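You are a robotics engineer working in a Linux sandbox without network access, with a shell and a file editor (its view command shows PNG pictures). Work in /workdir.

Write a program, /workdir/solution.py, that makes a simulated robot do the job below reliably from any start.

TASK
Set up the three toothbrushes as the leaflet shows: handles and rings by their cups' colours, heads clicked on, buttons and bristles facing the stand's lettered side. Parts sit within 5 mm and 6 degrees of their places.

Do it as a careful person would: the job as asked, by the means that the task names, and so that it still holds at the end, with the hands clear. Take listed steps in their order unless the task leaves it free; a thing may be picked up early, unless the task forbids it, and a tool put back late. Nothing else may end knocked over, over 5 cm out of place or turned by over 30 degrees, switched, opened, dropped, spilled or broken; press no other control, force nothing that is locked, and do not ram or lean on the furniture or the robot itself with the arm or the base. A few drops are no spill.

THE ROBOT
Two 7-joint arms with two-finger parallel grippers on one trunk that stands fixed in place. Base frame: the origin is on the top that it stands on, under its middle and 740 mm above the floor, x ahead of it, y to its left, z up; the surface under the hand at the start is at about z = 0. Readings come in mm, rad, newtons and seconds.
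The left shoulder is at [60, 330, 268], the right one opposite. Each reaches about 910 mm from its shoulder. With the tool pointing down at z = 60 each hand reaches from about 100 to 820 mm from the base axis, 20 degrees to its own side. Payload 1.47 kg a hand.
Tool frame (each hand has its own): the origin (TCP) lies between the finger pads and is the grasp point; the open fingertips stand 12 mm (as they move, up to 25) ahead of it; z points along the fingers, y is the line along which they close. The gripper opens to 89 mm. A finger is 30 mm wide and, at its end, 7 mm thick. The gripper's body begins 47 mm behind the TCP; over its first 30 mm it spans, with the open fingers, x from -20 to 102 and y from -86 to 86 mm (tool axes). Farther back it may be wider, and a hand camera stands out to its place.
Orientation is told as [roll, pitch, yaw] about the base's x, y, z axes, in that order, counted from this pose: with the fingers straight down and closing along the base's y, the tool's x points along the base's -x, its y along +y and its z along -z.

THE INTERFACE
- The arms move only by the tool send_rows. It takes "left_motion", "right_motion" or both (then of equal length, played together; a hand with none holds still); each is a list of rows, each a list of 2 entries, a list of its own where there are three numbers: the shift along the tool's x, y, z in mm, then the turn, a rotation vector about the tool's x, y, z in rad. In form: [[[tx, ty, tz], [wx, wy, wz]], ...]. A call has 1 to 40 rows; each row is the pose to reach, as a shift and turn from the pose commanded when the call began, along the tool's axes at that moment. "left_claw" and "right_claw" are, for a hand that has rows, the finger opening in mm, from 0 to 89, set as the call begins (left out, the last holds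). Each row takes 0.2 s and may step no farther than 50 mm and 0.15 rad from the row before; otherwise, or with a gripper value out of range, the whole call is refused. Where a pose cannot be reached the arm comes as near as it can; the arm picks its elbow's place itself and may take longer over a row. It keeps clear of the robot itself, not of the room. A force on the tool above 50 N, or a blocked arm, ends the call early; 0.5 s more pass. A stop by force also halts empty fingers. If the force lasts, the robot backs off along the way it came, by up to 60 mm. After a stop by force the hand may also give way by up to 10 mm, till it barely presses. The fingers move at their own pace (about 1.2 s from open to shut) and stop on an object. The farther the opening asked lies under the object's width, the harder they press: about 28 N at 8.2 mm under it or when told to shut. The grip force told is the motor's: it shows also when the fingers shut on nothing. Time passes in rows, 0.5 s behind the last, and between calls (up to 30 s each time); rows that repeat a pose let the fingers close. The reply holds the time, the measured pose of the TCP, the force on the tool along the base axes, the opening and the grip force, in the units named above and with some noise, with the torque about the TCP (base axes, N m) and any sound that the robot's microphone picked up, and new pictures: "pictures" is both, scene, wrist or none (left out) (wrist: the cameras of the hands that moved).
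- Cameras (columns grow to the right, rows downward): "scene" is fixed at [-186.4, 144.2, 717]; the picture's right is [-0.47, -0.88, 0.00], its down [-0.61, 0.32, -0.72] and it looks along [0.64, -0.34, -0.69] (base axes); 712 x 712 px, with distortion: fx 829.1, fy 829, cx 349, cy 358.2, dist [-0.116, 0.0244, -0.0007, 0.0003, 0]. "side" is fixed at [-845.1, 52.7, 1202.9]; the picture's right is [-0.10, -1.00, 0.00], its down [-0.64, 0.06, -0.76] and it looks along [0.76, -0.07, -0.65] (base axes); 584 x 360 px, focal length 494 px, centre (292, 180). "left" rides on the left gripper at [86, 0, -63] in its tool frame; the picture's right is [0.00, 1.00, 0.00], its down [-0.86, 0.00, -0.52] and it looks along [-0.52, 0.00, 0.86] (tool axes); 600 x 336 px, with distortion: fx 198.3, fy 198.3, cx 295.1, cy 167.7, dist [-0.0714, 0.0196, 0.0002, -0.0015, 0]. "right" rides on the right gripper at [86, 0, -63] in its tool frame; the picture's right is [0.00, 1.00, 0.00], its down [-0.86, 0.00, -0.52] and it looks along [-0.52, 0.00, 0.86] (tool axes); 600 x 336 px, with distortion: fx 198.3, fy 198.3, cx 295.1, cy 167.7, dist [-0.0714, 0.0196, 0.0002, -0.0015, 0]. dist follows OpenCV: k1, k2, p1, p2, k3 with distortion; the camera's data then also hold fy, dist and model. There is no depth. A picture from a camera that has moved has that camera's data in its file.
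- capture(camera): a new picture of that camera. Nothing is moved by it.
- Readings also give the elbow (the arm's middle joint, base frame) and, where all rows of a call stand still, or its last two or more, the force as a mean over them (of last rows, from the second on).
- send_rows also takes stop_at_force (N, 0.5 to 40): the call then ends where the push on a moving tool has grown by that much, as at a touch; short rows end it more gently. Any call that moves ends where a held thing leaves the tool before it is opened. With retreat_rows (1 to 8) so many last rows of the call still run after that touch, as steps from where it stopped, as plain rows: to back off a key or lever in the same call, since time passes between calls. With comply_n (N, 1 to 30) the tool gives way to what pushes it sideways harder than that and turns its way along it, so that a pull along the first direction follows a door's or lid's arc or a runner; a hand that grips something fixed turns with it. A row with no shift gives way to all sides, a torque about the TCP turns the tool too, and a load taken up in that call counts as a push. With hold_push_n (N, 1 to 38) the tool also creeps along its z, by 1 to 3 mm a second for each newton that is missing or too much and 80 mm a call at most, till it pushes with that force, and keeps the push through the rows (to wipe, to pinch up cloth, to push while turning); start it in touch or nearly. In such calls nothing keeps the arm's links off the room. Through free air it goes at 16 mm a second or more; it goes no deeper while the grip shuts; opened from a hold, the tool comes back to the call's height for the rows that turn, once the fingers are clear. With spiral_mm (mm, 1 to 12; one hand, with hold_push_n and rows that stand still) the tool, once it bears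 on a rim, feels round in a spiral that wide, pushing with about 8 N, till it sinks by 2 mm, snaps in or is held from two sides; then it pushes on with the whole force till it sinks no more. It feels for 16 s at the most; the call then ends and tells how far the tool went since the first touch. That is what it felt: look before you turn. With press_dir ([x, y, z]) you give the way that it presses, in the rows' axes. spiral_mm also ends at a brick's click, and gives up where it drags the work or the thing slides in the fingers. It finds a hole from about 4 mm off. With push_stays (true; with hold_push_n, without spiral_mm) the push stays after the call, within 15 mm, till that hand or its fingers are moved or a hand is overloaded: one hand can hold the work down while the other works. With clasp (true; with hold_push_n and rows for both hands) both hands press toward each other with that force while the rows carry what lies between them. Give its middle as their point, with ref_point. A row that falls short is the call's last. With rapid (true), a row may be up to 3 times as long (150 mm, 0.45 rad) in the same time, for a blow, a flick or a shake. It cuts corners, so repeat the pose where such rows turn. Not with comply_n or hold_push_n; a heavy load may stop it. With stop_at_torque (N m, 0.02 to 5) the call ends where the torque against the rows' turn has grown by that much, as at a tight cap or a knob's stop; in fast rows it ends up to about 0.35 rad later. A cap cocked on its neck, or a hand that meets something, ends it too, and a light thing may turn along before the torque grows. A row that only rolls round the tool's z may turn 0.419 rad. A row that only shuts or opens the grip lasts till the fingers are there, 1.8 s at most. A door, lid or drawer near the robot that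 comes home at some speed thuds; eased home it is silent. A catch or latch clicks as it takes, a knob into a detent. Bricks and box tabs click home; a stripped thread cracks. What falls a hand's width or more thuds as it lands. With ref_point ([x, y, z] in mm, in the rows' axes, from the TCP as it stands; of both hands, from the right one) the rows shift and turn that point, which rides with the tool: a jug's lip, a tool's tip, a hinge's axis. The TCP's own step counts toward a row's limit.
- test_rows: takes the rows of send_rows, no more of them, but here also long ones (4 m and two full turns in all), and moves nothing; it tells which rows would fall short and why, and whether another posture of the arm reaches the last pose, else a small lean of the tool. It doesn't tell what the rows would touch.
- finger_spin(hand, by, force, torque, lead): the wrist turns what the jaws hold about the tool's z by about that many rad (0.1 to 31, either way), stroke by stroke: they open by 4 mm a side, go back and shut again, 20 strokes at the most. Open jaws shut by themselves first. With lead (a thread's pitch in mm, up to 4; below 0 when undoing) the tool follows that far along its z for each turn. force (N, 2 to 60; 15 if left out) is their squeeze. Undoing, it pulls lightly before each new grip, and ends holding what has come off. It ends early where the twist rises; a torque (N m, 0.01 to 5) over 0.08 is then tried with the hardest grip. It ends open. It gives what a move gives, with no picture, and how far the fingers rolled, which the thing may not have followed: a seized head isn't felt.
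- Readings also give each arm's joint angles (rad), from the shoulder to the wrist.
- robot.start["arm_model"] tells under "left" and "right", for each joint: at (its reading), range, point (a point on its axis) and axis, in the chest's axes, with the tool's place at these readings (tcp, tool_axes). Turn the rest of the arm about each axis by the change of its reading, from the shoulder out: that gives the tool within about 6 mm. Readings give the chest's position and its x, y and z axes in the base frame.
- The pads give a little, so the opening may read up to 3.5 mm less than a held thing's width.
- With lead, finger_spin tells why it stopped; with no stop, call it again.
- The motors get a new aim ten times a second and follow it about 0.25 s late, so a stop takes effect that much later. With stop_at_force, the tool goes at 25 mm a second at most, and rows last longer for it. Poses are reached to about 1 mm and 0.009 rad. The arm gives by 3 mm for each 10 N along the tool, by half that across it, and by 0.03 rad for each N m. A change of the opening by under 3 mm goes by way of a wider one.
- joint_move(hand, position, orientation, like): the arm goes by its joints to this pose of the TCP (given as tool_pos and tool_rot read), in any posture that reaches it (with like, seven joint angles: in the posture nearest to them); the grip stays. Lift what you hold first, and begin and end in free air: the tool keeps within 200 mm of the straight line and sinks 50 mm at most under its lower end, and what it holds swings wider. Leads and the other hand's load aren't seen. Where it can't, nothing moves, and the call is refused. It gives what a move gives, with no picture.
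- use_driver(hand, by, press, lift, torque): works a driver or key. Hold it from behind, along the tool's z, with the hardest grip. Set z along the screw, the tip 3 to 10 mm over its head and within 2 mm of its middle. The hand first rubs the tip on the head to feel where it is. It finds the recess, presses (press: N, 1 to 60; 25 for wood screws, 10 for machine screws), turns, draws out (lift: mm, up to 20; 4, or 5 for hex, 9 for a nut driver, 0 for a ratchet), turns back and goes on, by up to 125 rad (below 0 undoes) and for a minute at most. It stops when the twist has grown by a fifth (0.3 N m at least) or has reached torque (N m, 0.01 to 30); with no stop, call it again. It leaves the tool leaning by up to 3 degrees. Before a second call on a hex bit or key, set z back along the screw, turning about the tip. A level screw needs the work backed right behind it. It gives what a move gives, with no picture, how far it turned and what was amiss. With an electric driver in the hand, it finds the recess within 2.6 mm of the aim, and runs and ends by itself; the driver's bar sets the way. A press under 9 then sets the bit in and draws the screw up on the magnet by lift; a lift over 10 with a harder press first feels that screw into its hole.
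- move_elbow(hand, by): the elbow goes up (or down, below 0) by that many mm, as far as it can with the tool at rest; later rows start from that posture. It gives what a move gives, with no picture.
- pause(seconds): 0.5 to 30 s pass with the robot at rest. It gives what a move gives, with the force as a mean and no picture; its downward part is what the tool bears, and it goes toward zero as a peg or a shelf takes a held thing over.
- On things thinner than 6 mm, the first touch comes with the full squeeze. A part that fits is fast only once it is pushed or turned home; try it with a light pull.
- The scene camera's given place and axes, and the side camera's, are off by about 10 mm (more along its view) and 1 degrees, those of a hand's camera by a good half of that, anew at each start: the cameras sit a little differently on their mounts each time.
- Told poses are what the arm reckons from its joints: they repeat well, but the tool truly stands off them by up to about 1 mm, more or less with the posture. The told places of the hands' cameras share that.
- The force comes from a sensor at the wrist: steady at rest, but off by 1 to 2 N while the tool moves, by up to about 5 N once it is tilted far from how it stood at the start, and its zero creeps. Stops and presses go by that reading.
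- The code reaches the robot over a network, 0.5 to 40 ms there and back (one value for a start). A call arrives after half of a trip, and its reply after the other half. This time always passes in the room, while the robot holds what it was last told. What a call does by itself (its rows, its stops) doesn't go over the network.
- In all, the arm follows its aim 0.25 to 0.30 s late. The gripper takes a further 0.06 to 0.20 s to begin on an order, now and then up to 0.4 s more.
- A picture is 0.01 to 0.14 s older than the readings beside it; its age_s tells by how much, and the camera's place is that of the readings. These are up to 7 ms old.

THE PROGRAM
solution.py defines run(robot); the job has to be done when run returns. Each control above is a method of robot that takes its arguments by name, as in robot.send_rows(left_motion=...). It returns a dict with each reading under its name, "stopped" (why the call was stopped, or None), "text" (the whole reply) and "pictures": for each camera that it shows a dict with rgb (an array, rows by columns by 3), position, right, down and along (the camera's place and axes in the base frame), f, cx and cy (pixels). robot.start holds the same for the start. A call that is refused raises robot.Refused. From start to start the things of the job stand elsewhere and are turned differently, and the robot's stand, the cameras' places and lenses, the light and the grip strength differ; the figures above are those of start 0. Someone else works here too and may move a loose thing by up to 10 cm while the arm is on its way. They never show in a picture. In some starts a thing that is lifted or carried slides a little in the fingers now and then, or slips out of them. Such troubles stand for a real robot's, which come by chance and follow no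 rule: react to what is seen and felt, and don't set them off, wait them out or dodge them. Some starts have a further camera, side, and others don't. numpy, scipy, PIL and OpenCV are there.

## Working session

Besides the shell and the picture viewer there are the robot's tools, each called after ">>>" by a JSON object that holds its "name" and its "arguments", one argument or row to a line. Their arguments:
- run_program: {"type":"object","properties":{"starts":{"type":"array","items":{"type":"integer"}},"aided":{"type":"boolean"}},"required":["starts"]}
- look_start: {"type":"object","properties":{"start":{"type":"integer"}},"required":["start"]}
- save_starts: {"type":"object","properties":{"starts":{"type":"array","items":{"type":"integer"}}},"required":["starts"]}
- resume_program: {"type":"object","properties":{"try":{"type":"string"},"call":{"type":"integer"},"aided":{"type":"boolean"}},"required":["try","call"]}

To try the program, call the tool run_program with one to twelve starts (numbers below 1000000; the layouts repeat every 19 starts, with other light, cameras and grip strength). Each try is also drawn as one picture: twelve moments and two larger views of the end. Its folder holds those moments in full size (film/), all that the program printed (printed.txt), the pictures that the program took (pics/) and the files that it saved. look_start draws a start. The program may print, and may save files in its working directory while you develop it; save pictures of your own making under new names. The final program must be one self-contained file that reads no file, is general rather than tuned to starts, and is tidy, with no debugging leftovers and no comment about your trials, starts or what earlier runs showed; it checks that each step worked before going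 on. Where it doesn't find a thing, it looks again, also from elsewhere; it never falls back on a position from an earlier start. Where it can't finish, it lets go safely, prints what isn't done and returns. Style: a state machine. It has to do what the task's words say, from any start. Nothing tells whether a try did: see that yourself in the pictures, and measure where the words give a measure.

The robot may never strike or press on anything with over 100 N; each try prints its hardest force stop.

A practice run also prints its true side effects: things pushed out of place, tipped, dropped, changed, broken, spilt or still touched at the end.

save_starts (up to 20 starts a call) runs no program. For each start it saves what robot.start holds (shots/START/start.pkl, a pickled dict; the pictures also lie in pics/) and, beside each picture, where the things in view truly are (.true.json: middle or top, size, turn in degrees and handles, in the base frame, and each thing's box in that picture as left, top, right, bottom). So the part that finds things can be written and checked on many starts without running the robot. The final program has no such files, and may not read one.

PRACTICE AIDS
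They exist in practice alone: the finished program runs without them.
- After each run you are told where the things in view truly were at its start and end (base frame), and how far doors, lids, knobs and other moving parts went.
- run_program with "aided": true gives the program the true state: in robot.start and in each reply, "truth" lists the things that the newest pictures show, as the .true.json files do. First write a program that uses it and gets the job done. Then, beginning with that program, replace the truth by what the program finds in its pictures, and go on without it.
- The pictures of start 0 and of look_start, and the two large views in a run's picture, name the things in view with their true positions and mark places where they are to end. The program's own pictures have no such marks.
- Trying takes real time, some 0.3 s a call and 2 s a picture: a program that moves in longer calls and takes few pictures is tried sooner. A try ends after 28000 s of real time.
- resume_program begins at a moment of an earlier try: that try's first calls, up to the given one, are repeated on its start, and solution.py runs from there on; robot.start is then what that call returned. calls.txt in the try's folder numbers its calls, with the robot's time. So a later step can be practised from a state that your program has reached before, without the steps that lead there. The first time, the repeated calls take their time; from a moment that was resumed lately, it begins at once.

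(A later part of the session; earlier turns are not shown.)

```bash
cd /workdir; cat dev/p5_things.py
```

```text
# ----------------------------------------------------------------------------
# The things of the job. Each has its front (button, bristles, lettering) toward its own -y.
# ----------------------------------------------------------------------------

FRONT = np.array([0.0, -1.0, 0.0])


def circle(radius, z, count):
    """Points round the z axis, beginning at the front."""
    return around(Pose(), radius, z, np.linspace(-np.pi / 2, 1.5 * np.pi, count, endpoint=False))


def facing(pose, eye):
    """The cosine of the angle about the pose's z between its front and the eye."""
    return unit(pose.local(eye)[:2]) @ FRONT[:2]


def likeness(view, paint, p, R, inside, outside):
    """For each frame: how well the paint fills the inside points and spares the outside ones."""
    inside, outside = (points @ R.transpose(0, 2, 1) + p[:, None] for points in (inside, outside))
    return view.share(paint, inside) - view.share(paint, outside)


def tips_at(point, heading, lean, gap):
    """The tool's pose with the fingertips' lowest edge at the point, or just above the bench there."""
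    R = aim(heading, lean)
    return Pose((*point[:2], max(point[2], 1.5)) - R @ (15 * np.sign(lean), 0, fingertip(gap)), R)


def axes_toward(eye, p, axis):
    """Axes with this z whose front is turned to the eye."""
    x = unit(np.cross(p - eye, axis))
    return np.stack(np.broadcast_arrays(x, np.cross(axis, x), axis), -1)


class Part:
    """A turned part; its pose lies at the middle of its foot, with z along it.

    PROFILE lists (z, radius). INSIDE and OUTSIDE are points in and beside its outline as seen from
    the front. MARK shows MARK_PAINT where the front is. RACKED is its foot's height in its rack,
    SEAT that in the finished toothbrush, and ENTRY how far it slides to get there. It is lowered to
    SINK under its seat or till it bears with the force FEEL, and is in if it gets within HOME of the seat.
    In the fingers its turn about its axis is known to TWIST, and it can slide down by SLIDE without
    falling. LET_GO is how far over the bench it may be when the fingertips get there.
    """

    MARK, TWIST, SLIDE, LET_GO = None, 0.05, 45, 0.0

    def __init__(self, name, colour, paint):
        self.name, self.colour, self.paint = name, colour, paint
        self.height, self.girth = self.PROFILE[-1][0], self.PROFILE[0][1]
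        self.pose, self.views, self.decoys = None, [], []
        self.faced = 0.0      # how clearly its front has been seen
        self.held = self.at_seat = self.clicked = self.done = False
        self.tries = self.misses = self.corrections = self.presses = 0

    @property
    def lying(self):
        return bool(self.pose.tilt > rad(40))

    @property
    def measured(self):
        """Whether its pose is known well enough to choose a grasp."""
        return len(self.views) > self.lying and (self.lying or self.faced > 0 or self.MARK is None)

    def forget(self):
        """It isn't where it seemed to be; if no near view ever showed it there, that was something else."""
        if not self.views:
            self.decoys.append(self.middle(self.pose))
        self.pose, self.misses = None, 0

    def lose_sight(self):
        """A hand is about to move it."""
        self.pose, self.views, self.decoys, self.misses = None, [], [], 0

    def middle(self, pose):
        return pose((0, 0, self.height / 2))

    def reversed(self, pose):
        """The pose in which its painted body lies in the same place the other way round."""
        return pose @ Pose((0, 0, self.BODY), turn(0, np.pi, 0))

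    def resting(self, pose):
        """The nearest pose in which it lies level on the bench, with its y upright."""
        axis = unit(pose.axis * FLAT)
        foot = (self.middle(pose) - axis * self.height / 2) * FLAT + self.girth * UP
        return Pose(foot, np.column_stack([np.cross(UP, axis), UP, axis]))

    def radius(self, z):
        return np.interp(z, *np.transpose(self.PROFILE))

    def hull(self, below):
        """Points round the part, and on to so far below its foot."""
        heights = np.linspace(-below, self.height, self.height // 14 + 3)
        return np.concatenate([circle(self.radius(z), z, 8) for z in heights])

    def distance(self, points):
        q = self.pose.local(points)
        z = q[..., 2]
        return np.maximum(norm(q[..., :2]) - np.clip(self.radius(z), 7, self.girth), np.maximum(-z, z - self.height))

    def likeness(self, view, p, axis):
        return likeness(view, self.paint, p, axes_toward(view.camera.p, p, axis), self.INSIDE, self.OUTSIDE)

    def alike(self, pose, views):
        """The mean likeness of one pose in the views that show it."""
        scores = np.array([self.likeness(view, pose.p[None], pose.axis[None]) for view in views])
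        return np.nansum(scores) / max(np.isfinite(scores).sum(), 1)

    def guesses(self, view, allowed, foot):
        """The poses that best explain the picture: upright with the foot at this height, or lying (None)."""
        if foot is None:
            spots = view.painted(self.paint, self.girth, 500, allowed)
            axis = np.tile(level(rad(np.arange(0, 360, 7.5))), (len(spots), 1))
            spots = np.repeat(spots, 48, 0)
        else:
            spots = view.painted(self.paint, foot + self.INSIDE[0, 2], 4000, allowed)
            axis = np.tile(UP, (len(spots), 1))
        R = axes_toward(view.camera.p, spots, axis)
        p = spots - R @ self.INSIDE[0]
        poses = [Pose(p[k], R[k]) for k in best_apart(self.likeness(view, p, axis), spots, 0.4, 25, 5)]
        return [self.resting(pose) for pose in poses] if foot is None else poses

    def turned_to_mark(self, pose, view):
        """The pose spun so that its front lies on the mark in the picture; None if none shows."""
        angles = rad(np.arange(0, 360, 4))
        poses = [pose.spun(angle) for angle in angles]
        shares = np.nan_to_num(view.share(self.MARK_PAINT, np.array([spun(self.MARK) for spun in poses])))
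        shares *= [facing(spun, view.camera.p) > self.MARK_SEEN for spun in poses]
        if shares.max() < 0.5:
            return None
        near = np.abs(wrap(angles - angles[np.argmax(shares)])) < rad(40)
        return pose.spun(bearing((shares ** 4 * near) @ level(angles)))

    def clarity(self, pose, eye):
        """How well its front can be measured from there."""
        return 1.0

    def nip(self, lean):
        """The point in the tool frame that is to lie on the upright part's axis, at the grasp's height."""
        return np.zeros(3)

    def grasp(self, offset, lean, height):
        """The tool's pose on the part, turned by offset from facing its front (lying: from facing its top)."""
        point = self.pose((0, 0, height))
        if self.lying:
            return tips_at(point - 12 * UP, bearing(self.pose.axis) + offset, lean, self.WIDTH)
        R = aim(self.pose.yaw + np.pi / 2 + offset, lean)
        return Pose(point - R @ self.nip(lean), R)

    def contacts(self, direction):
        """The places behind it from where fingertips can push it this way, with their costs:
        low down, or else just under its top, over something low that it lies against."""
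        for z in self.LYING_HOLDS if self.lying else (4,):
            behind = self.pose((0, 0, z)) - np.arange(0, 200, 2)[:, None] * direction
            rises = (-5, self.girth - 2) if self.lying and self.radius(z) == self.girth else (-5,)
            for room, rise in itertools.product((12, 20), rises):
                yield behind[np.argmax(self.distance(behind) > room)] + rise * UP, 2.5 * (rise > 0)

    def settled(self, grip):
        """Its pose in the tool frame once the fingers have centred it and laid it along their faces."""
        height, between = grip.local((0, 0, 15))[2], np.array([1.0, 0.0, 1.0])
        R = turn(*np.cross(grip.axis, unit(grip.axis * between))) @ grip.R
        return Pose(grip((0, 0, height)) * between - height * R[:, 2], R)

    def grasps(self):
        """Offset, lean and height of each way to hold the part, with its cost."""
        if self.lying:      # fingers that lean toward its foot still point down when it has been stood up
            ways = itertools.product((0, 180), (0, -20, 20), (55, 42, 30, 15, 0, -15, -30, -50), self.LYING_HOLDS)
            return [((rad(side + skew), rad(lean if side else -lean), height),
                     abs(lean - 42) / 60 + abs(skew) / 25 + 0.3 * self.LYING_HOLDS.index(height))
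                    for side, skew, lean, height in ways]
        return [((rad(offset), rad(lean), self.HOLD), cost + abs(lean) / 60 + max(lean, 0) / 90)
                for offset, cost in self.OFFSETS for lean in (0, -12, 12, -24, 24, -36, 36)]


class Handle(Part):
    PROFILE = ((0, 13.7), (80, 13.7), (95, 13.5), (110, 13.0), (125, 11.9), (138, 11.0), (138.1, 7.3),
               (146, 7.3), (146.1, 2.2), (166, 2.2))
    INSIDE = lattice((0, -7, 7), (0,), (105, 35, 50, 65, 80, 118, 130))
    OUTSIDE = np.concatenate([lattice((-21, 21), (0,), (70, 90, 110, 130)), lattice((-6, 6), (12,), (160, 170))])
    NECK = lattice((-3, 3), (0,), (141, 144))
    MARK, MARK_PAINT, MARK_SEEN = lattice((-3.5, 0, 3.5), (-14,), (91.5, 94, 96.5)), "grey", 0.35
    RACKED, SEAT, ENTRY = 5.0, 8.0, 26.0
    SINK, FEEL, HOME = 8.0, 4.0, 12.0
    BODY, HOLD, LYING_HOLDS, OPENING, WIDTH = 138.0, 130.0, (62.0, 124.0, 35.0, 12.0), 52.0, 25.0
    OFFSETS = [(offset, (offset / 70) ** 2) for offset in (0, -20, 20, -40, 40)] + [(-90, 1.2), (90, 1.2), (180, 1.2)]

    def __init__(self, colour):
        super().__init__(f"{colour} handle", colour, colour)
        self.ringed = False

    def likeness(self, view, p, axis):
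        """The pale neck tells its ends apart."""
        R = axes_toward(view.camera.p, p, axis)
        neck = view.share("grey", self.NECK @ R.transpose(0, 2, 1) + p[:, None])
        return super().likeness(view, p, axis) * (0.8 + 0.2 * np.nan_to_num(neck))

    def clarity(self, pose, eye):
        return facing(pose, eye) ** 2 * norm(unit(eye - pose(self.MARK[0])) * FLAT)

    def crown(self, pose, eye):
        """The edges of the shoulder round the neck, or of the ring that sits there."""
        if self.ringed:
            return Ring.top(self.paint, pose.shifted(138 * pose.axis), eye)
        far = end_arc(self.paint, pose, 11.0, 138, 1, eye, 10, 1.5)
        far.valid = np.abs(np.linspace(-1.5, 1.5, 10)) > 0.9
        return [far, arc(self.paint, pose, 7.3, 138, bearing(pose.local(eye)), 1.2, 8, hole=True)]

    def front(self, pose, eye):
        """The rim of the button."""
        round_x = circle(1.0, 0, 16)[:, [0, 2, 1]]
        rim, beside = (pose(round_x * radius + (0, -13.7, 94)) for radius in (6.1, 5.6))
        return [Edge("white", rim, beside, facing(pose, eye) > 0.45)]

    def outline(self, pose, eye, faced):
        heights = np.arange(6, 136, 4.0)
        sunk = not self.held and pose.p[2] > 2.5 and pose.tilt < rad(40)
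        edges = flanks(self.paint, pose, self.PROFILE, heights, eye)
        edges.append(end_arc(self.paint, pose, 13.4, 0, -1, eye, 8))
        for edge, hidden in zip(edges, (heights < 55, heights < 55, True)):
            edge.valid = edge.valid & ~np.logical_and(sunk, hidden)
        return edges + self.crown(pose, eye) + (self.front(pose, eye) if faced else [])


class Ring(Part):
    PROFILE = ((0, 11.5), (8, 11.5))
    INSIDE, OUTSIDE = circle(9.5, 6.5, 10), circle(18, 0, 14)
    RACKED, SEAT, ENTRY = 16.0, 146.0, 28.0
    SINK, FEEL, HOME, SLIDE, LET_GO = 4.0, 3.0, 4.0, 0, 22.0
    BODY, HOLD, LYING_HOLDS, OPENING, WIDTH = 8.0, 1.0, (4.0,), 42.0, 22.5
    OFFSETS = [(offset, 0.0) for offset in range(0, 360, 20)]

    def __init__(self, colour):
        super().__init__(f"{colour} ring", colour, colour)

    def likeness(self, view, p, axis):
        """From any side it is a small patch with other paint all round."""
        eye, middle = view.camera.p, (p + 4 * axis)[:, None]
        body = self.INSIDE @ axes_toward(eye, p, axis).transpose(0, 2, 1) + p[:, None]
        halo = self.OUTSIDE @ axes_toward(view.camera((100, 0, 0)), p, unit(p - eye)).transpose(0, 2, 1) + middle
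        return view.share(self.paint, body) - 1.6 * view.share(self.paint, halo)

    @staticmethod
    def top(paint, pose, eye):
        near = bearing(pose.local(eye))
        return [end_arc(paint, pose, 11.2, 8, 1, eye, 12, 1.5), arc(paint, pose, 7.5, 8, near, 1.0, 6, hole=True)]

    def outline(self, pose, eye, faced):
        return self.top(self.paint, pose, eye) + [end_arc(self.paint, pose, 11.2, 0, -1, eye, 12, 1.5)]

    def nip(self, lean):
        """Only the fingertips' lower corners reach down beside it."""
        return np.array([9 * np.sign(lean), 0, fingertip(self.WIDTH)]) - 6 * abs(np.sin(lean)) * aim(0, lean)[2]


class Head(Part):
    PROFILE = ((0, 8.1), (19, 8.1), (36, 4.0), (52, 3.4), (54, 11.5), (79, 11.5))
    INSIDE = np.concatenate([lattice((0,), (0,), (14, 4, 24, 34, 44, 54)), lattice((-3.5, 3.5), (0,), (8, 18, 62, 72))])
    OUTSIDE = np.concatenate([lattice((-14, 14), (0,), (8, 24, 38)), lattice((-4, 4), (-12,), (-10,)),
                              lattice((-4, 4), (12,), (92,))])
    MARK, MARK_PAINT, MARK_SEEN = lattice((0,), (-5, -6.5, -8, -9.5), (76.5,)), "blue", -2.0
    RACKED, SEAT, ENTRY = 12.0, 154.0, 20.0
    SINK, FEEL, HOME, TWIST = -6.0, 7.0, 12.0, 0.002
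    BODY, HOLD, LYING_HOLDS, OPENING, WIDTH = 79.0, 57.0, (50.0, 66.0, 12.0), 29.0, 11.0
    OFFSETS = [(0, 0.0), (180, 1.2)]

    def __init__(self, colour):
        super().__init__(f"head for the {colour} handle", colour, "white")

    def settled(self, grip):
        """The fingers also turn its flat sides square to them."""
        across = bearing(grip.R[1])
        return super().settled(grip if self.lying else grip.spun(wrap(2 * across) / 2))

    def front(self, pose, eye):
        """The sides of the blue middle row of tufts."""
        ahead = facing(pose, eye) > 0.9
        return [edge for side in (-1, 1) for edge in (
            line("blue", pose, (1.4 * side, -10.8, 57), (1.4 * side, -10.8, 76), (-side, 0, 0), 10, ahead),
            line("blue", pose, (1.4 * side, -9, 76), (1.4 * side, -4, 76), (-side, 0, 0), 4))]

    def outline(self, pose, eye, faced):
        edges = flanks("white", pose, self.PROFILE, np.arange(2, 42, 3.0), eye)
        edges.append(end_arc("white", pose, 8.1, 0, -1, eye, 8, 1.1))
        if not faced:
            return edges
        ahead = facing(pose, eye) > 0.9
        plate = [line("white", pose, (5.8 * side, -1, 68), (5.8 * side, -1, 77), (-side, 0, 0), 5, ahead)
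                 for side in (-1, 1)]
        ends = [line("blue", pose, (-0.4, -10.8, 56.1), (0.4, -10.8, 56.1), UP, 3, ahead)]
        return edges + plate + ends + self.front(pose, eye)


class Stand:
    """The charging stand; its pose lies on the bench under the middle cup."""

    SPACING = 76.0
    RIM, BESIDE = circle(20, 33, 12), circle(32, 32, 12)

    def __init__(self):
        self.pose = self.order = None

    def cup(self, colour, pose=None):
        return (pose or self.pose) @ Pose((self.SPACING * (self.order.index(colour) - 1), 0, 0))

    def solids(self):
        """The plate and the three cups."""
        return ([block(self.pose, (-115, -46, 0), (115, 34, 9))]
                + [drum(self.cup(colour), 24.5, 34) for colour in self.order])

    def outline(self, pose, eye, filled=()):
        edges = []
        for colour in self.order:
            cup = self.cup(colour, pose)
            seen = cup.local(eye)
            edges.append(end_arc(colour, cup, 24.7, 30.1, -1, eye, 14, 1.5))
            if colour not in filled:
                near, far = (arc(colour, cup, 14.7, 29.8, bearing(seen) + side, 1.25, 10, hole=True)
                             for side in (0, np.pi))
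                near.valid = near.valid & (norm(seen[:2]) < 0.8 * (seen[2] - 34))
                edges += [near, far, end_arc(colour, cup, 24.4, 33, 1, eye)]
        return edges

    def search(self, view, allowed):
        """Score, pose and order of colours of the best row of three rims in the picture."""
        def rims(colour, p):
            return likeness(view, colour, p, np.tile(np.eye(3), (len(p), 1, 1)), self.RIM, self.BESIDE)

        best, yaws = (0.0, None, None), rad(np.arange(0, 360, 2))
        for order in [self.order] if self.order else [COLOURS[k:] + COLOURS[:k] for k in range(3)]:
            spots = view.painted(order[1], 33, 2000, allowed) - self.RIM[0]
            middle = rims(order[1], spots)
            for k in best_apart(middle, spots, 0.2, 12, 4):
                reach = self.SPACING * level(yaws)
                scores = np.nan_to_num([rims(order[0], spots[k] - reach), rims(order[2], spots[k] + reach)])
                scores = cv2.blur((middle[k] + scores.sum(0))[:, None] / 3, (1, 3))[:, 0]
                if scores.max() > best[0]:
                    best = scores.max(), upright(spots[k], yaws[np.argmax(scores)]), order
        return best

    def face_lettering(self, views):
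        """Turns the pose's front to the side that bears the lettering."""
        ink = np.zeros(2)
        for view, (k, side) in itertools.product(views, enumerate((-1, 1))):
            band = self.pose(lattice(np.arange(-70, 70), side * np.arange(22, 45), (8,))).reshape(140, -1, 3)
            shade = sample(view.rgb.min(2), view.project(band))
            print_on_white = cv2.morphologyEx(shade, cv2.MORPH_BLACKHAT, np.ones((1, 11)))
            ink[k] += np.mean(print_on_white * (shade + print_on_white > 130))
        if ink[1] > ink[0]:
            self.pose, self.order = self.pose.spun(np.pi), self.order[::-1]


class Leaflet:
    """The leaning leaflet; its pose lies at the middle of its lower edge."""

    HALF, DEPTH, TOP = 210.0, 193.0, np.array([0.0, 153.0, 265.0])

    def __init__(self, pose):
        self.pose = pose

    def solid(self):
        box = block(self.pose, (-self.HALF, -2, 0), (self.HALF, self.DEPTH, self.TOP[2]))
        face = self.pose.R @ unit(np.cross((1, 0, 0), self.TOP))
        return Block([*box.normals, face], [*box.offsets, face @ self.pose.p + 3])

    def outline(self, pose):
        ends = [np.array([side * self.HALF, 0, 0]) for side in (-1, 1)]
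        return ([line("white", pose, *ends, self.TOP / 265, 40)]
                + [line("white", pose, end, end + 0.5 * self.TOP, -end / self.HALF, 12) for end in ends])
```

```bash
cd /workdir; cat /tmp/snap.py; for s in 153 157 159; do echo == $s; grep -v '^\.\.\.\.' runs/035_start$s/printed.txt | cut -c1-170 | grep -n -i -E 'drop|no hand|nudge|not done|slip' | head -24; done
```

```text
exec(open('/workdir/dev/t15.py').read())
import time
def unplain(o,seen):
    if isinstance(o,dict) and '__c' in o:
        if id(o) not in seen:
            c=globals()[o['__c']]; x=seen[id(o)]=c.__new__(c)
            if issubclass(c,Part): x.__init__(o['colour'])
            vars(x).update({a:unplain(b,seen) for a,b in o.items() if a!='__c'})
        return seen[id(o)]
    if isinstance(o,(list,tuple)): return type(o)(unplain(x,seen) for x in o)
    if isinstance(o,dict): return {a:unplain(b,seen) for a,b in o.items()}
    return o
def snap(d,t):
    J,V=load_run(d); E=pickle.load(open(d+'/elb.pkl','rb'))
    ts,S=[s for s in pickle.load(open(d+'/snaps.pkl','rb')) if s[0]<=t][-1]; S=unplain(S,{})
    fx=J.bench.fixtures; J.bench=S['bench']; J.bench.fixtures=fx; J.part=S['part']
    for a,dd in zip(J.arms,S['arms']):
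        vars(a).update(dd)
        if a.name==S['arm']: J.arm=a
        e=[e for e in E if e[0]==a.name and e[5]<=t][-1]
        a.pose=a.command=Pose(e[1],Rotation.from_euler('xyz',e[2]).as_matrix()@TOOL_DOWN); a.roll=e[4][6]*a.roll_sign; a.gap=52; a.elbow=np.array(e[3])
    return J,V
== 153
15:    FORCED DROP yellow handle [438.1  38.4 225.4]
16:carry (yellow handle): dropped on purpose
114:    FORCED DROP teal ring [ 356.5 -149.9  251.7]
124:[604s/893] nudge teal ring
126:nudge (teal ring): no hand can get at it
132:[617s/909] nudge teal ring
134:nudge (teal ring): no hand can get at it
140:[629s/922] nudge teal ring
142:nudge (teal ring): no hand can get at it
148:[642s/937] nudge teal ring
150:nudge (teal ring): no hand can get at it
156:[655s/951] nudge teal ring
158:nudge (teal ring): no hand can get at it
164:[668s/964] nudge teal ring
166:nudge (teal ring): no hand can get at it
197:    FORCED DROP head for the pink handle [ 374.  -308.1  292.2]
209:[825s/1163] nudge head for the pink handle
218:[892s/1249] nudge head for the pink handle
227:[955s/1331] nudge head for the pink handle
309:Not done: teal ring, head for the teal handle.
310:pictures 106 troubles 10 done 7 drops 3 tests 180 1 157 real 1826
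== 157
86:    FORCED DROP yellow ring [269.6 -68.4 250.8]
97:[508s/768] nudge yellow ring
99:nudge (yellow ring): no hand can get at it
105:[521s/782] nudge yellow ring
107:nudge (yellow ring): no hand can get at it
114:[536s/802] nudge yellow ring
116:nudge (yellow ring): no hand can get at it
122:[549s/817] nudge yellow ring
124:nudge (yellow ring): no hand can get at it
131:[565s/834] nudge yellow ring
133:nudge (yellow ring): no hand can get at it
140:[580s/850] nudge yellow ring
142:nudge (yellow ring): no hand can get at it
212:    FORCED DROP head for the teal handle [ 456.6 -179.9  291.4]
260:Not done: yellow ring, head for the yellow handle.
261:pictures 89 troubles 9 done 7 drops 2 tests 170 20 139 real 1525
== 159
15:    FORCED DROP yellow handle [372.  -69.2 225.1]
16:carry (yellow handle): dropped on purpose
132:    FORCED DROP teal ring [381.2 -76.  218.3]
133:place (teal ring): dropped on purpose
144:[704s/1002] nudge teal ring
146:nudge (teal ring): no hand can get at it
152:[716s/1015] nudge teal ring
154:nudge (teal ring): no hand can get at it
160:[729s/1028] nudge teal ring
162:nudge (teal ring): no hand can get at it
168:[741s/1042] nudge teal ring
170:nudge (teal ring): no hand can get at it
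176:[754s/1057] nudge teal ring
178:nudge (teal ring): no hand can get at it
184:[766s/1071] nudge teal ring
186:nudge (teal ring): no hand can get at it
217:    FORCED DROP head for the pink handle [ 586.2 -245.1  291.3]
265:Not done: teal ring, head for the teal handle.
266:pictures 86 troubles 10 done 7 drops 1 tests 147 0 113 real 1384
```

```bash
cd /workdir; sed -n 1,200p dev/p6_bench.py
```

```text
# ----------------------------------------------------------------------------
# What is known about the bench
# ----------------------------------------------------------------------------

CELL = 6.0
FLOOR = lattice(np.arange(-300, 1200, CELL), np.arange(-1080, 1080, CELL), (0,)).reshape(250, 360, 3)
SHELF_DEPTH, SHELF_FOOT = 190.0, 510.0
BARE_RACK, FULL_RACK = 24.0, 190.0
# How far a pose may be off in x, y, z and about them: on a known support, anywhere, and in the fingers.
FLAT_ON_BENCH = (8, 8, 0.01, 1e-4, 1e-4, 0.03)
STANDING = (10, 10, 0.3, 0.012, 0.012, 0.2)
RESTING = (8, 0.7, 8, 0.04, 0.15, 1e-4)
PROPPED = (12, 12, 12, 0.2, 0.2, 1e-4)
IN_CUP = (0.7, 0.7, 0.3, 0.02, 0.02, 0.1)
ON_SHAFT = (1, 1, 2, 0.01, 0.01, 0.1)
GRIPPED = (1, 1, 0.7, 0.02, 0.02)
SLID = (1, 1, 3, 0.02, 0.02)
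AGREES, FOUND, IN_PLACE = 0.6, 0.55, 0.45


def floor_map(views, paint):
    """For each cell of FLOOR: 1 if a view shows this paint there, -1 if they show others, 0 if unseen."""
    result = np.zeros(FLOOR.shape[:2], np.float32)
    for view in views:
        pixels = view.project(FLOOR)
        shown = (sample(view.open_area(), pixels) > 0.9) & (unit(FLOOR - view.camera.p)[..., 2] < -0.4)
        result[shown & (result == 0)] = -1
        result[shown & (sample(view.paint(paint), pixels) > 0.5)] = 1
    return result


def patches(mask, width, least):
    """The cells of each connected patch that is so many cells wide and of at least this area."""
    count, labels = cv2.connectedComponents(cv2.morphologyEx(np.uint8(mask), cv2.MORPH_OPEN, np.ones((width, width))))
    cells = [FLOOR[labels == label] for label in range(1, count)]
    return [patch for patch in cells if len(patch) * CELL ** 2 >= least]


def measure(part, guess, views, spread, faced, pivot=0.0, reaches=NEAR_EDGES):
    """The part's pose fitted to the views, and how well they agree."""
    x = fit(lambda x, view: part.outline(guess.nudged(x, pivot), view.camera.p, faced), views, spread, reaches)
    pose = guess.nudged(x, pivot)
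    return pose, np.mean([agreement(view, part.outline(pose, view.camera.p, faced)) for view in views])


def measure_loose(part, guess, views):
    """As measure, for a part that stands, or else lies either way round, on the bench or propped on something."""
    if guess.tilt < rad(40):
        return measure(part, guess, views, STANDING, False)
    fits, pivot = [], part.height / 2
    for way in (guess, part.reversed(guess)):
        fits += [(measure(part, part.resting(way), views, RESTING, False, pivot), 0.12),
                 (measure(part, way, views, PROPPED, False, pivot, (14, 9, *NEAR_EDGES)), 0.0)]
    return max(fits, key=lambda found: found[0][1] + found[1] + part.alike(found[0][0], views))[0]


class Bench:
    def __init__(self, columns, fixtures):
        self.columns, self.fixtures = columns, fixtures
        self.stand, self.leaflet, self.top = Stand(), None, None
        self.walls, self.racks = [], []
        self.handles = {colour: Handle(colour) for colour in COLOURS}
        self.rings = {colour: Ring(colour) for colour in COLOURS}
        self.heads = {colour: Head(colour) for colour in COLOURS}
        self.parts = [*self.handles.values(), *self.rings.values(), *self.heads.values()]

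    def furniture(self):
        return self.walls + self.fixtures + ([self.leaflet.solid()] if self.leaflet else [])

    def solids(self, but=()):
        solids = [Block([UP], [-4])] + self.furniture() + self.racks
        if self.stand.pose and self.stand not in but:
            solids += self.stand.solids()
        return solids + [part for part in self.parts if part.pose and part not in but]

    def open_places(self, eye, known=()):
        """A test for places that can hold a part and aren't hidden from the eye by the leaflet or known things."""
        screens = [self.leaflet.solid(), *known] if self.leaflet else known

        def allowed(places):
            free = self.top.distance(places) < -10
            for solid in self.columns + self.fixtures:
                free &= solid.distance(places) > 8
            sight = (eye - places) / np.maximum(eye[2] - places[:, 2:], 1)
            for screen, rise in itertools.product(screens, (0, 10, 20, *range(30, 270, 12))):
                free[free] = screen.distance(places[free] + rise * sight[free]) > 2
            return free

        return allowed

    def free_spots(self, part):
        """Places on the bench with room all round, near to both arms."""
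        spots = lattice(np.arange(150, 650, 25), np.arange(-450, 451, 25), (4,))
        tall = [solid.distance(spots) - 90 for solid in self.columns + self.fixtures]
        walls = [wall.distance(spots) - 180 for wall in self.walls[:3]]
        rest = [solid.distance(spots) for solid in self.solids([part])[1:]]
        room = np.min([-self.top.distance(spots), *tall, *walls, *rest], 0)
        scores = np.minimum(room, 120) - norm(spots - (330, 0, 0)) / 8
        return spots[best_apart(scores + 100, spots, 0, 90, 4)] * FLAT

    def ways_out(self, part):
        """Shifts that bring a part into the open without driving it against anything, each with its cost."""
        shifts = np.concatenate([length * level(rad(np.arange(0, 360, 22.5))) for length in (40, 80)])
        swept = part.pose(part.hull(0)) + np.linspace(0, 1, 9)[:, None, None, None] * shifts[:, None]
        room = np.min([solid.distance(swept).min(-1) for solid in self.solids([part])[1:] + self.columns], 0)
        to_go = np.min([norm(part.pose.p + shifts - spot) for spot in self.free_spots(part)], 0)
        gains = np.minimum(room[-1], 30) - 5 * np.maximum(min(room[0, 0], 0) - room.min(0), 0) - to_go / 4
        best = np.argsort(-gains)[:12]
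        return [(shifts[k], (gains.max() - gains[k]) / 20) for k in best]

    def map_room(self, views, rack_height):
        """Finds the bench's top, the walls round it, and the racks and the leaflet on it."""
        top = floor_map(views, "bench")
        cells = np.concatenate(patches(top > 0, 13, 20000) + [np.zeros((1, 3))])
        yaw = min(rad(np.arange(-80, 80, 0.5)), key=lambda yaw: np.ptp(cells @ level(yaw)))
        frame = upright((0, 0, 0), yaw)
        low, high = frame.local(cells).min(0), frame.local(cells).max(0)
        self.top = block(frame, low - 1e3 * UP, high + 1e3 * UP)
        # A wall with a shelf on brackets runs behind the bench, and there may be a wall past either end.
        back, left, _ = frame.R.T
        shoulders = [column.a @ left for column in self.columns]
        self.walls = [Block([-back], [10 - high[0]]),
                      Block([-left], [-max(high[1] + 40, max(shoulders) + 250)]),
                      Block([left], [min(low[1] - 40, min(shoulders) - 250)]),
                      Block([-back, -unit(back + UP)], [SHELF_DEPTH - high[0], -(high[0] + SHELF_FOOT) / 2 ** 0.5])]
        wood = cv2.morphologyEx(np.uint8((floor_map(views, "wood") > 0) & (top <= 0)), cv2.MORPH_CLOSE, np.ones((3, 3)))
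        self.racks = []
        for patch in patches(wood, 3, 3500):
            middle, size, degrees = cv2.minAreaRect(np.float32(patch[:, :2]))
            if self.top.distance(np.array([*middle, 0])) < -60:
                half = np.array(size) / 2
                self.racks.append(block(upright((*middle, 0), rad(degrees)), (*-half, 0), (*half, rack_height)))
        self.find_leaflet(top, views, yaw - np.pi / 2)

    def lower_head_rack(self):
        for k, rack in enumerate(self.racks):
            if any(head.pose and rack.distance(head.pose.p) < 0 for head in self.heads.values()):
                self.racks[k] = Block([*rack.normals, UP], [*rack.offsets, Head.RACKED + 1])

    def find_leaflet(self, top, views, square):
        """The leaflet's foot is a straight edge of its width, with bench before it and at both ends."""
        offsets = lattice(np.arange(-45, 46), np.arange(-45, 46), (0,)).reshape(91, 91, 3) * CELL
        inside = self.top.distance(FLOOR) < -100
        best = 0.45, None
        for yaw in square + rad(np.arange(-45, 46, 3)):
            x, y, _ = np.moveaxis(upright((0, 0, 0), yaw).local(offsets), -1, 0)
            under = (np.abs(x) < Leaflet.HALF - 10) & (y > 3) & (y < 60)
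            before = (np.abs(x) < Leaflet.HALF) & (y < -3) & (y > -30)
            beside = (np.abs(np.abs(x) - Leaflet.HALF - 25) < 18) & (y > -10) & (y < 40)
            pattern = 0.3 * before / before.sum() + 0.3 * beside / beside.sum() - 0.4 * under / under.sum()
            scores = inside * cv2.filter2D(top, -1, np.float32(pattern), borderType=cv2.BORDER_CONSTANT)
            if scores.max() > best[0]:
                best = scores.max(), upright(FLOOR.reshape(-1, 3)[np.argmax(scores)], yaw)
        if best[1]:
            self.leaflet = Leaflet(best[1])
            x = fit(lambda x, _: self.leaflet.outline(best[1].nudged(x)), views, FLAT_ON_BENCH)
            self.leaflet.pose = best[1].nudged(x)

    def find_stand(self, views):
        score, pose, order = max((self.stand.search(view, self.open_places(view.camera.p)) for view in views),
                                 key=lambda found: found[0], default=(0, None, None))
        if score > 0.4:
            self.stand.order = order
            self.move_stand(pose)
        return score > 0.4

    def move_stand(self, pose):
        for part in self.parts:
            if part.at_seat and part.pose:
                part.pose = pose @ self.stand.pose.inverse() @ part.pose
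        self.stand.pose = pose

    def track_stand(self, view):
        """Measures the stand anew, searching for it if it has been moved."""
        filled, before = [colour for colour in COLOURS if self.handles[colour].at_seat], self.stand.pose
        for _ in range(2):
            guess, eye = self.stand.pose, view.camera.p
            x = fit(lambda x, _: self.stand.outline(guess.nudged(x), eye, filled), [view], FLAT_ON_BENCH)
            pose = guess.nudged(x)
            if agreement(view, self.stand.outline(pose, eye, filled)) > AGREES:
                self.move_stand(upright(pose.p * FLAT, pose.yaw))
                return True
            if not self.find_stand([view]):
                break
        self.move_stand(before)
        return False

    def calibrate(self, arm, views, stand_known):
        """Finds how the hand camera truly sits from views of the stand's rims from several sides."""
        def sightings(mount):
            arm.mount = mount
            return mount, [self.stand.search(view, self.open_places(view.camera.p))[:2] for view in views]

        # The camera's told place is least sure along its view.
        arm.mount, found = max((sightings(Pose((0, 0, ahead))) for ahead in (0, -14, 14)),
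                               key=lambda option: sum(score for score, _ in option[1]))
        seen = [(view, pose) for view, (score, pose) in zip(views, found) if score > 0.65]
        if len(seen) < (2 if stand_known else 3):
```

```bash
cd /workdir; sed -n 200,360p dev/p6_bench.py; grep -v '^\.\.\.\.' runs/035_start153/printed.txt | sed -n 108,130p | cut -c1-200; cat dev/pics.py
```

```text
        if len(seen) < (2 if stand_known else 3):
            arm.mount = Pose()
            return False
        views = [view for view, _ in seen]
        # A first guess at the stand's place and the camera's shift, from where each view puts the stand.
        terms = [np.hstack([np.eye(2), -view.camera.R[:2]]) for view in views] + [np.eye(2, 5) * 10 * stand_known]
        places = [pose.p[:2] for _, pose in seen] + [self.stand.pose.p[:2] * 10 * stand_known]
        rough = np.linalg.lstsq(np.vstack(terms), np.concatenate(places), rcond=0.01 if stand_known else 0.05)[0]
        yaw, play = bearing(sum(pose.R[:, 0] for _, pose in seen)), 0.3 if stand_known else 10
        mount = arm.mount.shifted(rough[2:])

        def stand_pose(x):
            arm.mount = mount.nudged(x)
            return upright((*rough[:2] + x[6:8], 0), yaw + x[8])

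        x = fit(lambda x, view: self.stand.outline(stand_pose(x), view.camera.p), views,
                (8, 8, 8, 0.01, 0.01, 0.01, play, play, 0.05), (8, 6, 4, 3, 2))
        pose = stand_pose(x)
        arm.calibrated = all(agreement(view, self.stand.outline(pose, view.camera.p)) > 0.75 for view in views)
        if arm.calibrated:
            self.move_stand(pose)
        else:
            arm.mount = Pose()
        return arm.calibrated

    def support(self, part, p):
        """The height at which the part's foot rests at this place."""
        low = p * FLAT + 4 * UP
        if self.stand.pose and self.stand.solids()[0].distance(low) < 0:
            return Handle.SEAT
        return part.RACKED if any(rack.distance(low) < 0 for rack in self.racks) else 0.0

    def racked(self, part):
        """Whether it stands in a rack or in the stand."""
        return not isinstance(part, Ring) and part.pose.tilt < rad(8) and part.pose.p[2] > 2.5

    def candidates(self, part, view, lying):
        """Poses of the part that the picture suggests, but for those that something known explains."""
        others = [other for other in self.parts if other.pose and other is not part]
        allowed = self.open_places(view.camera.p, others + self.stand.solids()[part.paint != "white":])
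        if lying:
            poses = part.guesses(view, allowed, None)
        else:
            poses = [pose for foot in {0.0, Handle.SEAT, part.RACKED} for pose in part.guesses(view, allowed, foot)
                     if abs(self.support(part, pose.p) - foot) < 1]
        return [pose for pose in poses if all(norm(part.middle(pose) - p) > 15 for p in part.decoys)]

    def find(self, part, views, postures=(False, True)):
        """Sets the part's pose to the standing or lying candidate that the views together bear out best."""
        found = []
        for lying in postures:
            poses = [pose for view in views for pose in self.candidates(part, view, lying)]
            if not poses:
                continue
            p, R = stacked(poses)
            scores = np.array([part.likeness(view, p, R[..., 2]) for view in views])
            support = np.nansum(np.clip(scores, 0, 1) ** 2, 0) / (np.isfinite(scores).sum(0) + 0.5)
            for k in best_apart(support, p + R[..., 2] * part.height / 2, 0.15, 20, 3):
                guess = poses[k] if lying else upright(p[k], bearing(self.top.normals[0]) - np.pi / 2)
                clearest = [views[j] for j in np.argsort(-scores[:, k])[:3] if scores[j, k] > 0.3]
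                pose, agrees = measure_loose(part, guess, clearest)
                if agrees > FOUND and self.vacant(part, pose):
                    found.append((agrees + part.alike(pose, views) - 0.1 * lying, pose))
        if found:
            part.pose, part.faced, part.views = max(found, key=lambda option: option[0])[1], 0.0, []
        return bool(found)

    def vacant(self, part, pose):
        """Whether neither the leaflet nor another part is known to be there."""
        if self.leaflet and self.leaflet.solid().distance(pose.p + 10 * UP) < -8:
            return False
        return all(other.distance(part.middle(pose)) > 0 for other in self.parts if other.pose and other is not part)

    def confirm(self, part, view):
        """Measures a loose part in a near view; false if the view doesn't show it where it was."""
        views = part.views[-2:] * int(part.lying) + [view]
        pose, _ = measure_loose(part, part.pose, views)
        if part.alike(part.pose, [view]) > max(part.alike(pose, [view]) + 0.1, 0.9):    # a sheen led the fit astray
            pose = part.pose
        agrees, alike = agreement(view, part.outline(pose, view.camera.p, False)), part.alike(pose, [view])
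        if not (agrees > 0.85 or alike > 0.9 or agrees > AGREES and alike > 0.35) or not self.vacant(part, pose):
            return False
        part.faced *= norm(pose.p - part.pose.p) < 8
        part.pose, part.views = pose, views
        if not part.lying:
            self.face(part, view, STANDING)
        return True

    @staticmethod
    def face(part, view, spread):
        """Measures which way an upright part faces, if its front shows about as clearly as before."""
        guess = part.turned_to_mark(part.pose, view) if part.MARK is not None else None
        if guess:
            pose, _ = measure(part, guess, [view], spread, True)
            clarity = part.clarity(pose, view.camera.p)
            if agreement(view, part.front(pose, view.camera.p)) > AGREES and clarity > 0.7 * part.faced:
                part.pose, part.faced = pose, clarity

    def seat(self, part):
        """The pose that the part has in the finished toothbrush."""
        cup = self.stand.cup(part.colour)
        if isinstance(part, Handle):
            return cup.shifted(Handle.SEAT * UP)
        return upright(self.handles[part.colour].pose((0, 0, part.SEAT - Handle.SEAT)), cup.yaw)

    def askew(self, part):
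        return wrap(part.pose.yaw - self.stand.pose.yaw)

    def track_seat(self, part, view):
        """Measures the stand, and the handle that a ring or a head goes on."""
        if not self.track_stand(view):
            return False
        handle = self.handles[part.colour]
        if part is not handle:
            pose, agrees = measure(handle, handle.pose, [view], IN_CUP, True)
            if agrees < IN_PLACE:
                return False
            handle.pose = pose
        return True

    def check_ring(self, ring, view):
        """A ring that is down shows all round the neck, which on a bare handle hides the shoulder's far side."""
        handle, seat, eye = self.handles[ring.colour], self.seat(ring), view.camera.p
        on_neck = seat.shifted(ring.height * UP)
        down, perched = (agreement(view, Ring.top(ring.paint, pose, eye)) for pose in (seat, on_neck))
        if perched > max(down + 0.3, AGREES):
            ring.pose, handle.ringed = on_neck, False
            return False
        handle.ringed = True
        pose, _ = measure(handle, handle.pose, [view], IN_CUP, True)
        far_side = bearing(pose.local(eye)) + np.pi + np.array([-0.75, -0.6, -0.45, 0.45, 0.6, 0.75])
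        handle.ringed = bool(view.share(ring.paint, around(pose, 9.4, handle.BODY + ring.height, far_side)) > 0.4)
        if handle.ringed:
            handle.pose = pose
        ring.pose = self.seat(ring) if handle.ringed else None
        return handle.ringed

    def check_seat(self, part, view):
        """Whether the part sits in its place. Its pose is measured if it is at or near there, else forgotten."""
        if isinstance(part, Ring):
            return self.check_ring(part, view)
        handle, seat = self.handles[part.colour], self.seat(part)
        if part is not handle:
            self.track_seat(part, view)
        spread = IN_CUP if part is handle else ON_SHAFT
        part.pose, agrees = measure(part, seat, [view], spread, False)
        if agrees < IN_PLACE:
            part.pose = None
            return False
        part.faced = 0.0
        self.face(part, view, spread)
        part.clicked |= part.presses > 1 and part.pose.p[2] < seat.p[2] + 2.5
        return part is handle or part.presses > 0
[537s/816] locate teal ring
    #44 teal ring STANDING a=1.00 d=[ 1.2 -0.4 -0. ] err [ 0.4  0.6 -0. ] tilt 0.0/0
[542s/821] pick teal ring
    hover left ([220.0, 0.0], 1.0)  roll -1.8 unreachable 0
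    #45 teal ring STANDING a=1.00 d=[-1.1 -0.3 -0. ] err [-0.8  0.4 -0. ] tilt 0.1/0
[560s/840] place teal ring
    FORCED DROP teal ring [ 356.5 -149.9  251.7]
      ! 567.1 heard: thud
place (teal ring): something fell
[567s/852] recover teal ring
[574s/857] search teal ring
    find [46, 47, 48] [ 384.5 -156.    12. ] err [ 0.5 -0.   0. ] tilt 0.0/0
[591s/880] locate teal ring
    #49 teal ring STANDING a=1.00 d=[ 0.2 -0.5 -0. ] err [ 0.6 -0.6  0. ] tilt 0.1/0
[604s/893] pick teal ring
    hover left None down roll 1.99 unreachable 0
[604s/893] nudge teal ring
    strokes 0 []
nudge (teal ring): no hand can get at it
[604s/895] recover teal ring
[614s/905] locate teal ring
    #50 teal ring STANDING a=1.00 d=[-0.1  0.2 -0. ] err [ 0.5 -0.4 -0. ] tilt 0.1/0
[617s/908] pick teal ring
exec(open('/workdir/dev/off.py').read().replace("os.path.dirname(__file__)","'/workdir/dev'"))
ims=[]
for a in sys.argv[1:]:
    d,ks=a.split(':'); J,V=load_run(d)
    for k in ks.split(','):
        v=setview(V[int(k)]); restore(J,v); e=[]
        if v.log['part']:
            p=part_named(J,v.log['part']); pose=v.tool@Pose(*v.log['grip']) if v.log['grip'] else p.pose
            if pose: e=p.outline(pose,v.camera.p,False)
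        im=draw(v,e,scale=1,box=(0,0,600,336)); cv2.putText(im,f"{d[5:]} #{k} {v.log['state']} {v.arm.name}",(2,14),0,.5,(255,255,0),1); ims.append(im)
sheet(ims,W=1820)
```

```bash
cd /workdir; for s in 157 159 152 162; do grep -v '^\.\.\.\.' runs/035_start$s/printed.txt | grep -B6 -m1 'no hand can get' | cut -c1-160; echo; done; grep -v '^\.\.\.\.' runs/032_start38/printed.txt | grep -B6 -m1 'no hand can get' | cut -c1-160
```

```text
    #47 yellow ring STANDING a=0.83 d=[-0.4  0.1 -0. ] err [ 0.3  1.5 -0. ] tilt 0.1/0
    #48 yellow ring STANDING a=0.80 d=[ 0.7 -0.6 -0. ] err [1.4 0.7 0. ] tilt 0.1/0
[508s/767] pick yellow ring
    hover left None down roll 0.05 unreachable 0
[508s/768] nudge yellow ring
    strokes 0 []
nudge (yellow ring): no hand can get at it

[667s/969] locate teal ring
    #59 teal ring STANDING a=0.73 d=[ 1.1 -0.  -0. ] err [ 1.1 -0.7  0. ] tilt 0.0/180
[704s/1002] pick teal ring
    hover right None down roll 2.33 unreachable 0
[704s/1002] nudge teal ring
    strokes 0 []
nudge (teal ring): no hand can get at it

[620s/870] locate teal ring
    #47 teal ring STANDING a=0.73 d=[1.6 3.5 0. ] err [ 2.   1.9 -5. ] tilt 0.0/148
[633s/882] pick teal ring
    hover left None down roll 0.91 unreachable 0
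[633s/883] nudge teal ring
    strokes 0 []
nudge (teal ring): no hand can get at it


    #54 pink ring STANDING a=0.60 d=[-1.9  2.9 -0. ] err [-0.2  2.8  0.1] tilt 0.0/0
    #55 pink ring STANDING a=0.63 d=[-1.8  3.7  0. ] err [-0.2  3.6  0.1] tilt 0.0/0
[675s/907] pick pink ring
    hover left None down roll 1.61 unreachable 0
[675s/908] nudge pink ring
    strokes 0 []
nudge (pink ring): no hand can get at it
```

```bash
cd /workdir; python3 dev/pics.py runs/035_start153:49,50 runs/035_start157:47,48 runs/035_start159:59 runs/035_start152:47 runs/032_start38:54,55; grep -v '^\.\.\.\.' runs/035_start162/printed.txt | tail -40 | cut -c1-150
```

```text
[1189s/1590] locate head for the pink handle
    #101 head for the pin LYING x1 a=0.61 at [280.7 100.1  -1.1] err [-92.3 200.4 -50.3] yaw 144.0 tilt 58.1/0
    #102 head for the pin LYING x2 a=0.51 at [279.  112.8 -11.1] err [-94.  212.8 -60.1] yaw 131.7 tilt 46.8/0
    #103 head for the pin LYING x2 a=0.39 at [263.9 102.9  11.7] err [-109.1  202.8  -37.3] yaw 129.9 tilt 46.2/0
    #104 head for the pin LYING x2 a=0.50 at [271.5  92.3  16.3] err [-101.4  192.4  -32.9] yaw 144.3 tilt 54.0/0
    find [102, 103, 104] [ 86.9 389.6   7.8] err [-286.1  490.6  -41.7] yaw -0.9 tilt 89.7/0
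[1237s/1644] locate head for the teal handle
    #105 head for the tea STANDING a=0.97 d=[2.5 1.6 0. ] err [ 1.5  1.4 -0.4] yaw -15.0 tilt 0.2/0
    #105 head for the tea STANDING+ a=0.99 d=[0. 0. 0.] err [ 1.9  1.3 -0.4] yaw -0.2 tilt 0.1/0
[1258s/1662] pick head for the teal handle
    hover right ([0.0, 0.0], 57.0)  roll 2.4 unreachable 0
    #106 head for the tea STANDING a=0.92 d=[-0.3 -0.1  0. ] err [ 1.8  1.2 -0.4] yaw -0.2 tilt 0.2/0
    #106 head for the tea STANDING+ a=0.96 d=[0. 0. 0.] err [ 1.8  1.3 -0.4] yaw 0.5 tilt 0.2/0
[1268s/1676] carry head for the teal handle
    #107 head for the tea GRIPPED+ a=0.85 d=[-0.1  0.4  0. ] err [1.6 0.9 0.3] yaw 0.5 tilt 0.3/0
    grip [-0.1  0.4 -0. ] [0.2 0.2 0. ] err [1.6 0.9 0.3] yaw 0.5 tilt 0.3/0
[1276s/1689] place head for the teal handle
    #108 head for the tea GRIPPED+ a=0.88 d=[-0.1 -0.2  0.1] err [1.1 1.2 0.3] yaw -0.0 tilt 0.2/0
    grip [ 0.2 -0.1 -0.1] [-0.1 -0.1  0. ] err [1.1 1.2 0.3] yaw -0.0 tilt 0.2/0
    #108 teal handle IN_CUP+ a=0.88 d=[ 0.1 -0.1 -0. ] err [ 0.7  1.4 -0.2] yaw -0.5 tilt 0.5/0
      ! 1292.0 heard: snap
    push True [2.3 0.9 1. ] gap 11.2
[1296s/1736] inspect head for the teal handle
    #109 teal handle IN_CUP+ a=0.77 d=[-0.1  0.2 -0. ] err [ 1.1  0.3 -0.2] yaw 0.2 tilt 0.6/0
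    #109 head for the tea ON_SHAFT a=0.89 d=[-0.   0.6  1.1] err [0.7 0.6 0.4] yaw 0.7 tilt 0.0/0
    #109 head for the tea ON_SHAFT+ a=0.84 d=[-0.1 -0.1  0.3] err [0.5 0.5 0.7] yaw 0.4 tilt 0.1/0
    seated True right askew [-0.5, -0.3] 1.0
[1300s/1741] inspect head for the teal handle
    #110 teal handle IN_CUP+ a=0.76 d=[ 0. -0. -0.] err [ 0.4 -0.5 -0.2] yaw -1.1 tilt 0.7/0
    #110 head for the tea ON_SHAFT a=0.97 d=[0.4 0.2 0.9] err [-0.   0.1  0.2] yaw 0.6 tilt 0.0/0
    #110 head for the tea ON_SHAFT+ a=0.96 d=[0.1 0.  0.3] err [0.1 0.3 0.5] yaw 0.3 tilt 0.3/0
    seated True left askew [-1.6, -0.3] 1.0
[1316s/1760] inspect head for the yellow handle
    #111 yellow handle IN_CUP+ a=0.81 d=[-0.1  0.1  0. ] err [-0.3  1.3  0.2] yaw 1.5 tilt 0.3/0
    #111 head for the yel ON_SHAFT a=0.92 d=[ 0.7 -0.3  0.4] err [0.3 0.7 0.1] yaw -0.6 tilt 0.1/0
    #111 head for the yel ON_SHAFT+ a=0.95 d=[ 0.2  0.1 -0.1] err [ 0.5  0.9 -0. ] yaw -0.2 tilt 0.0/0
    seated True left askew [-0.9, 0.4] 1.0
[1319s/1764] finish head for the yellow handle
Not done: head for the pink handle.
pictures 112 troubles 14 done 8 drops 3 tests 194 0 155 real 1774
```

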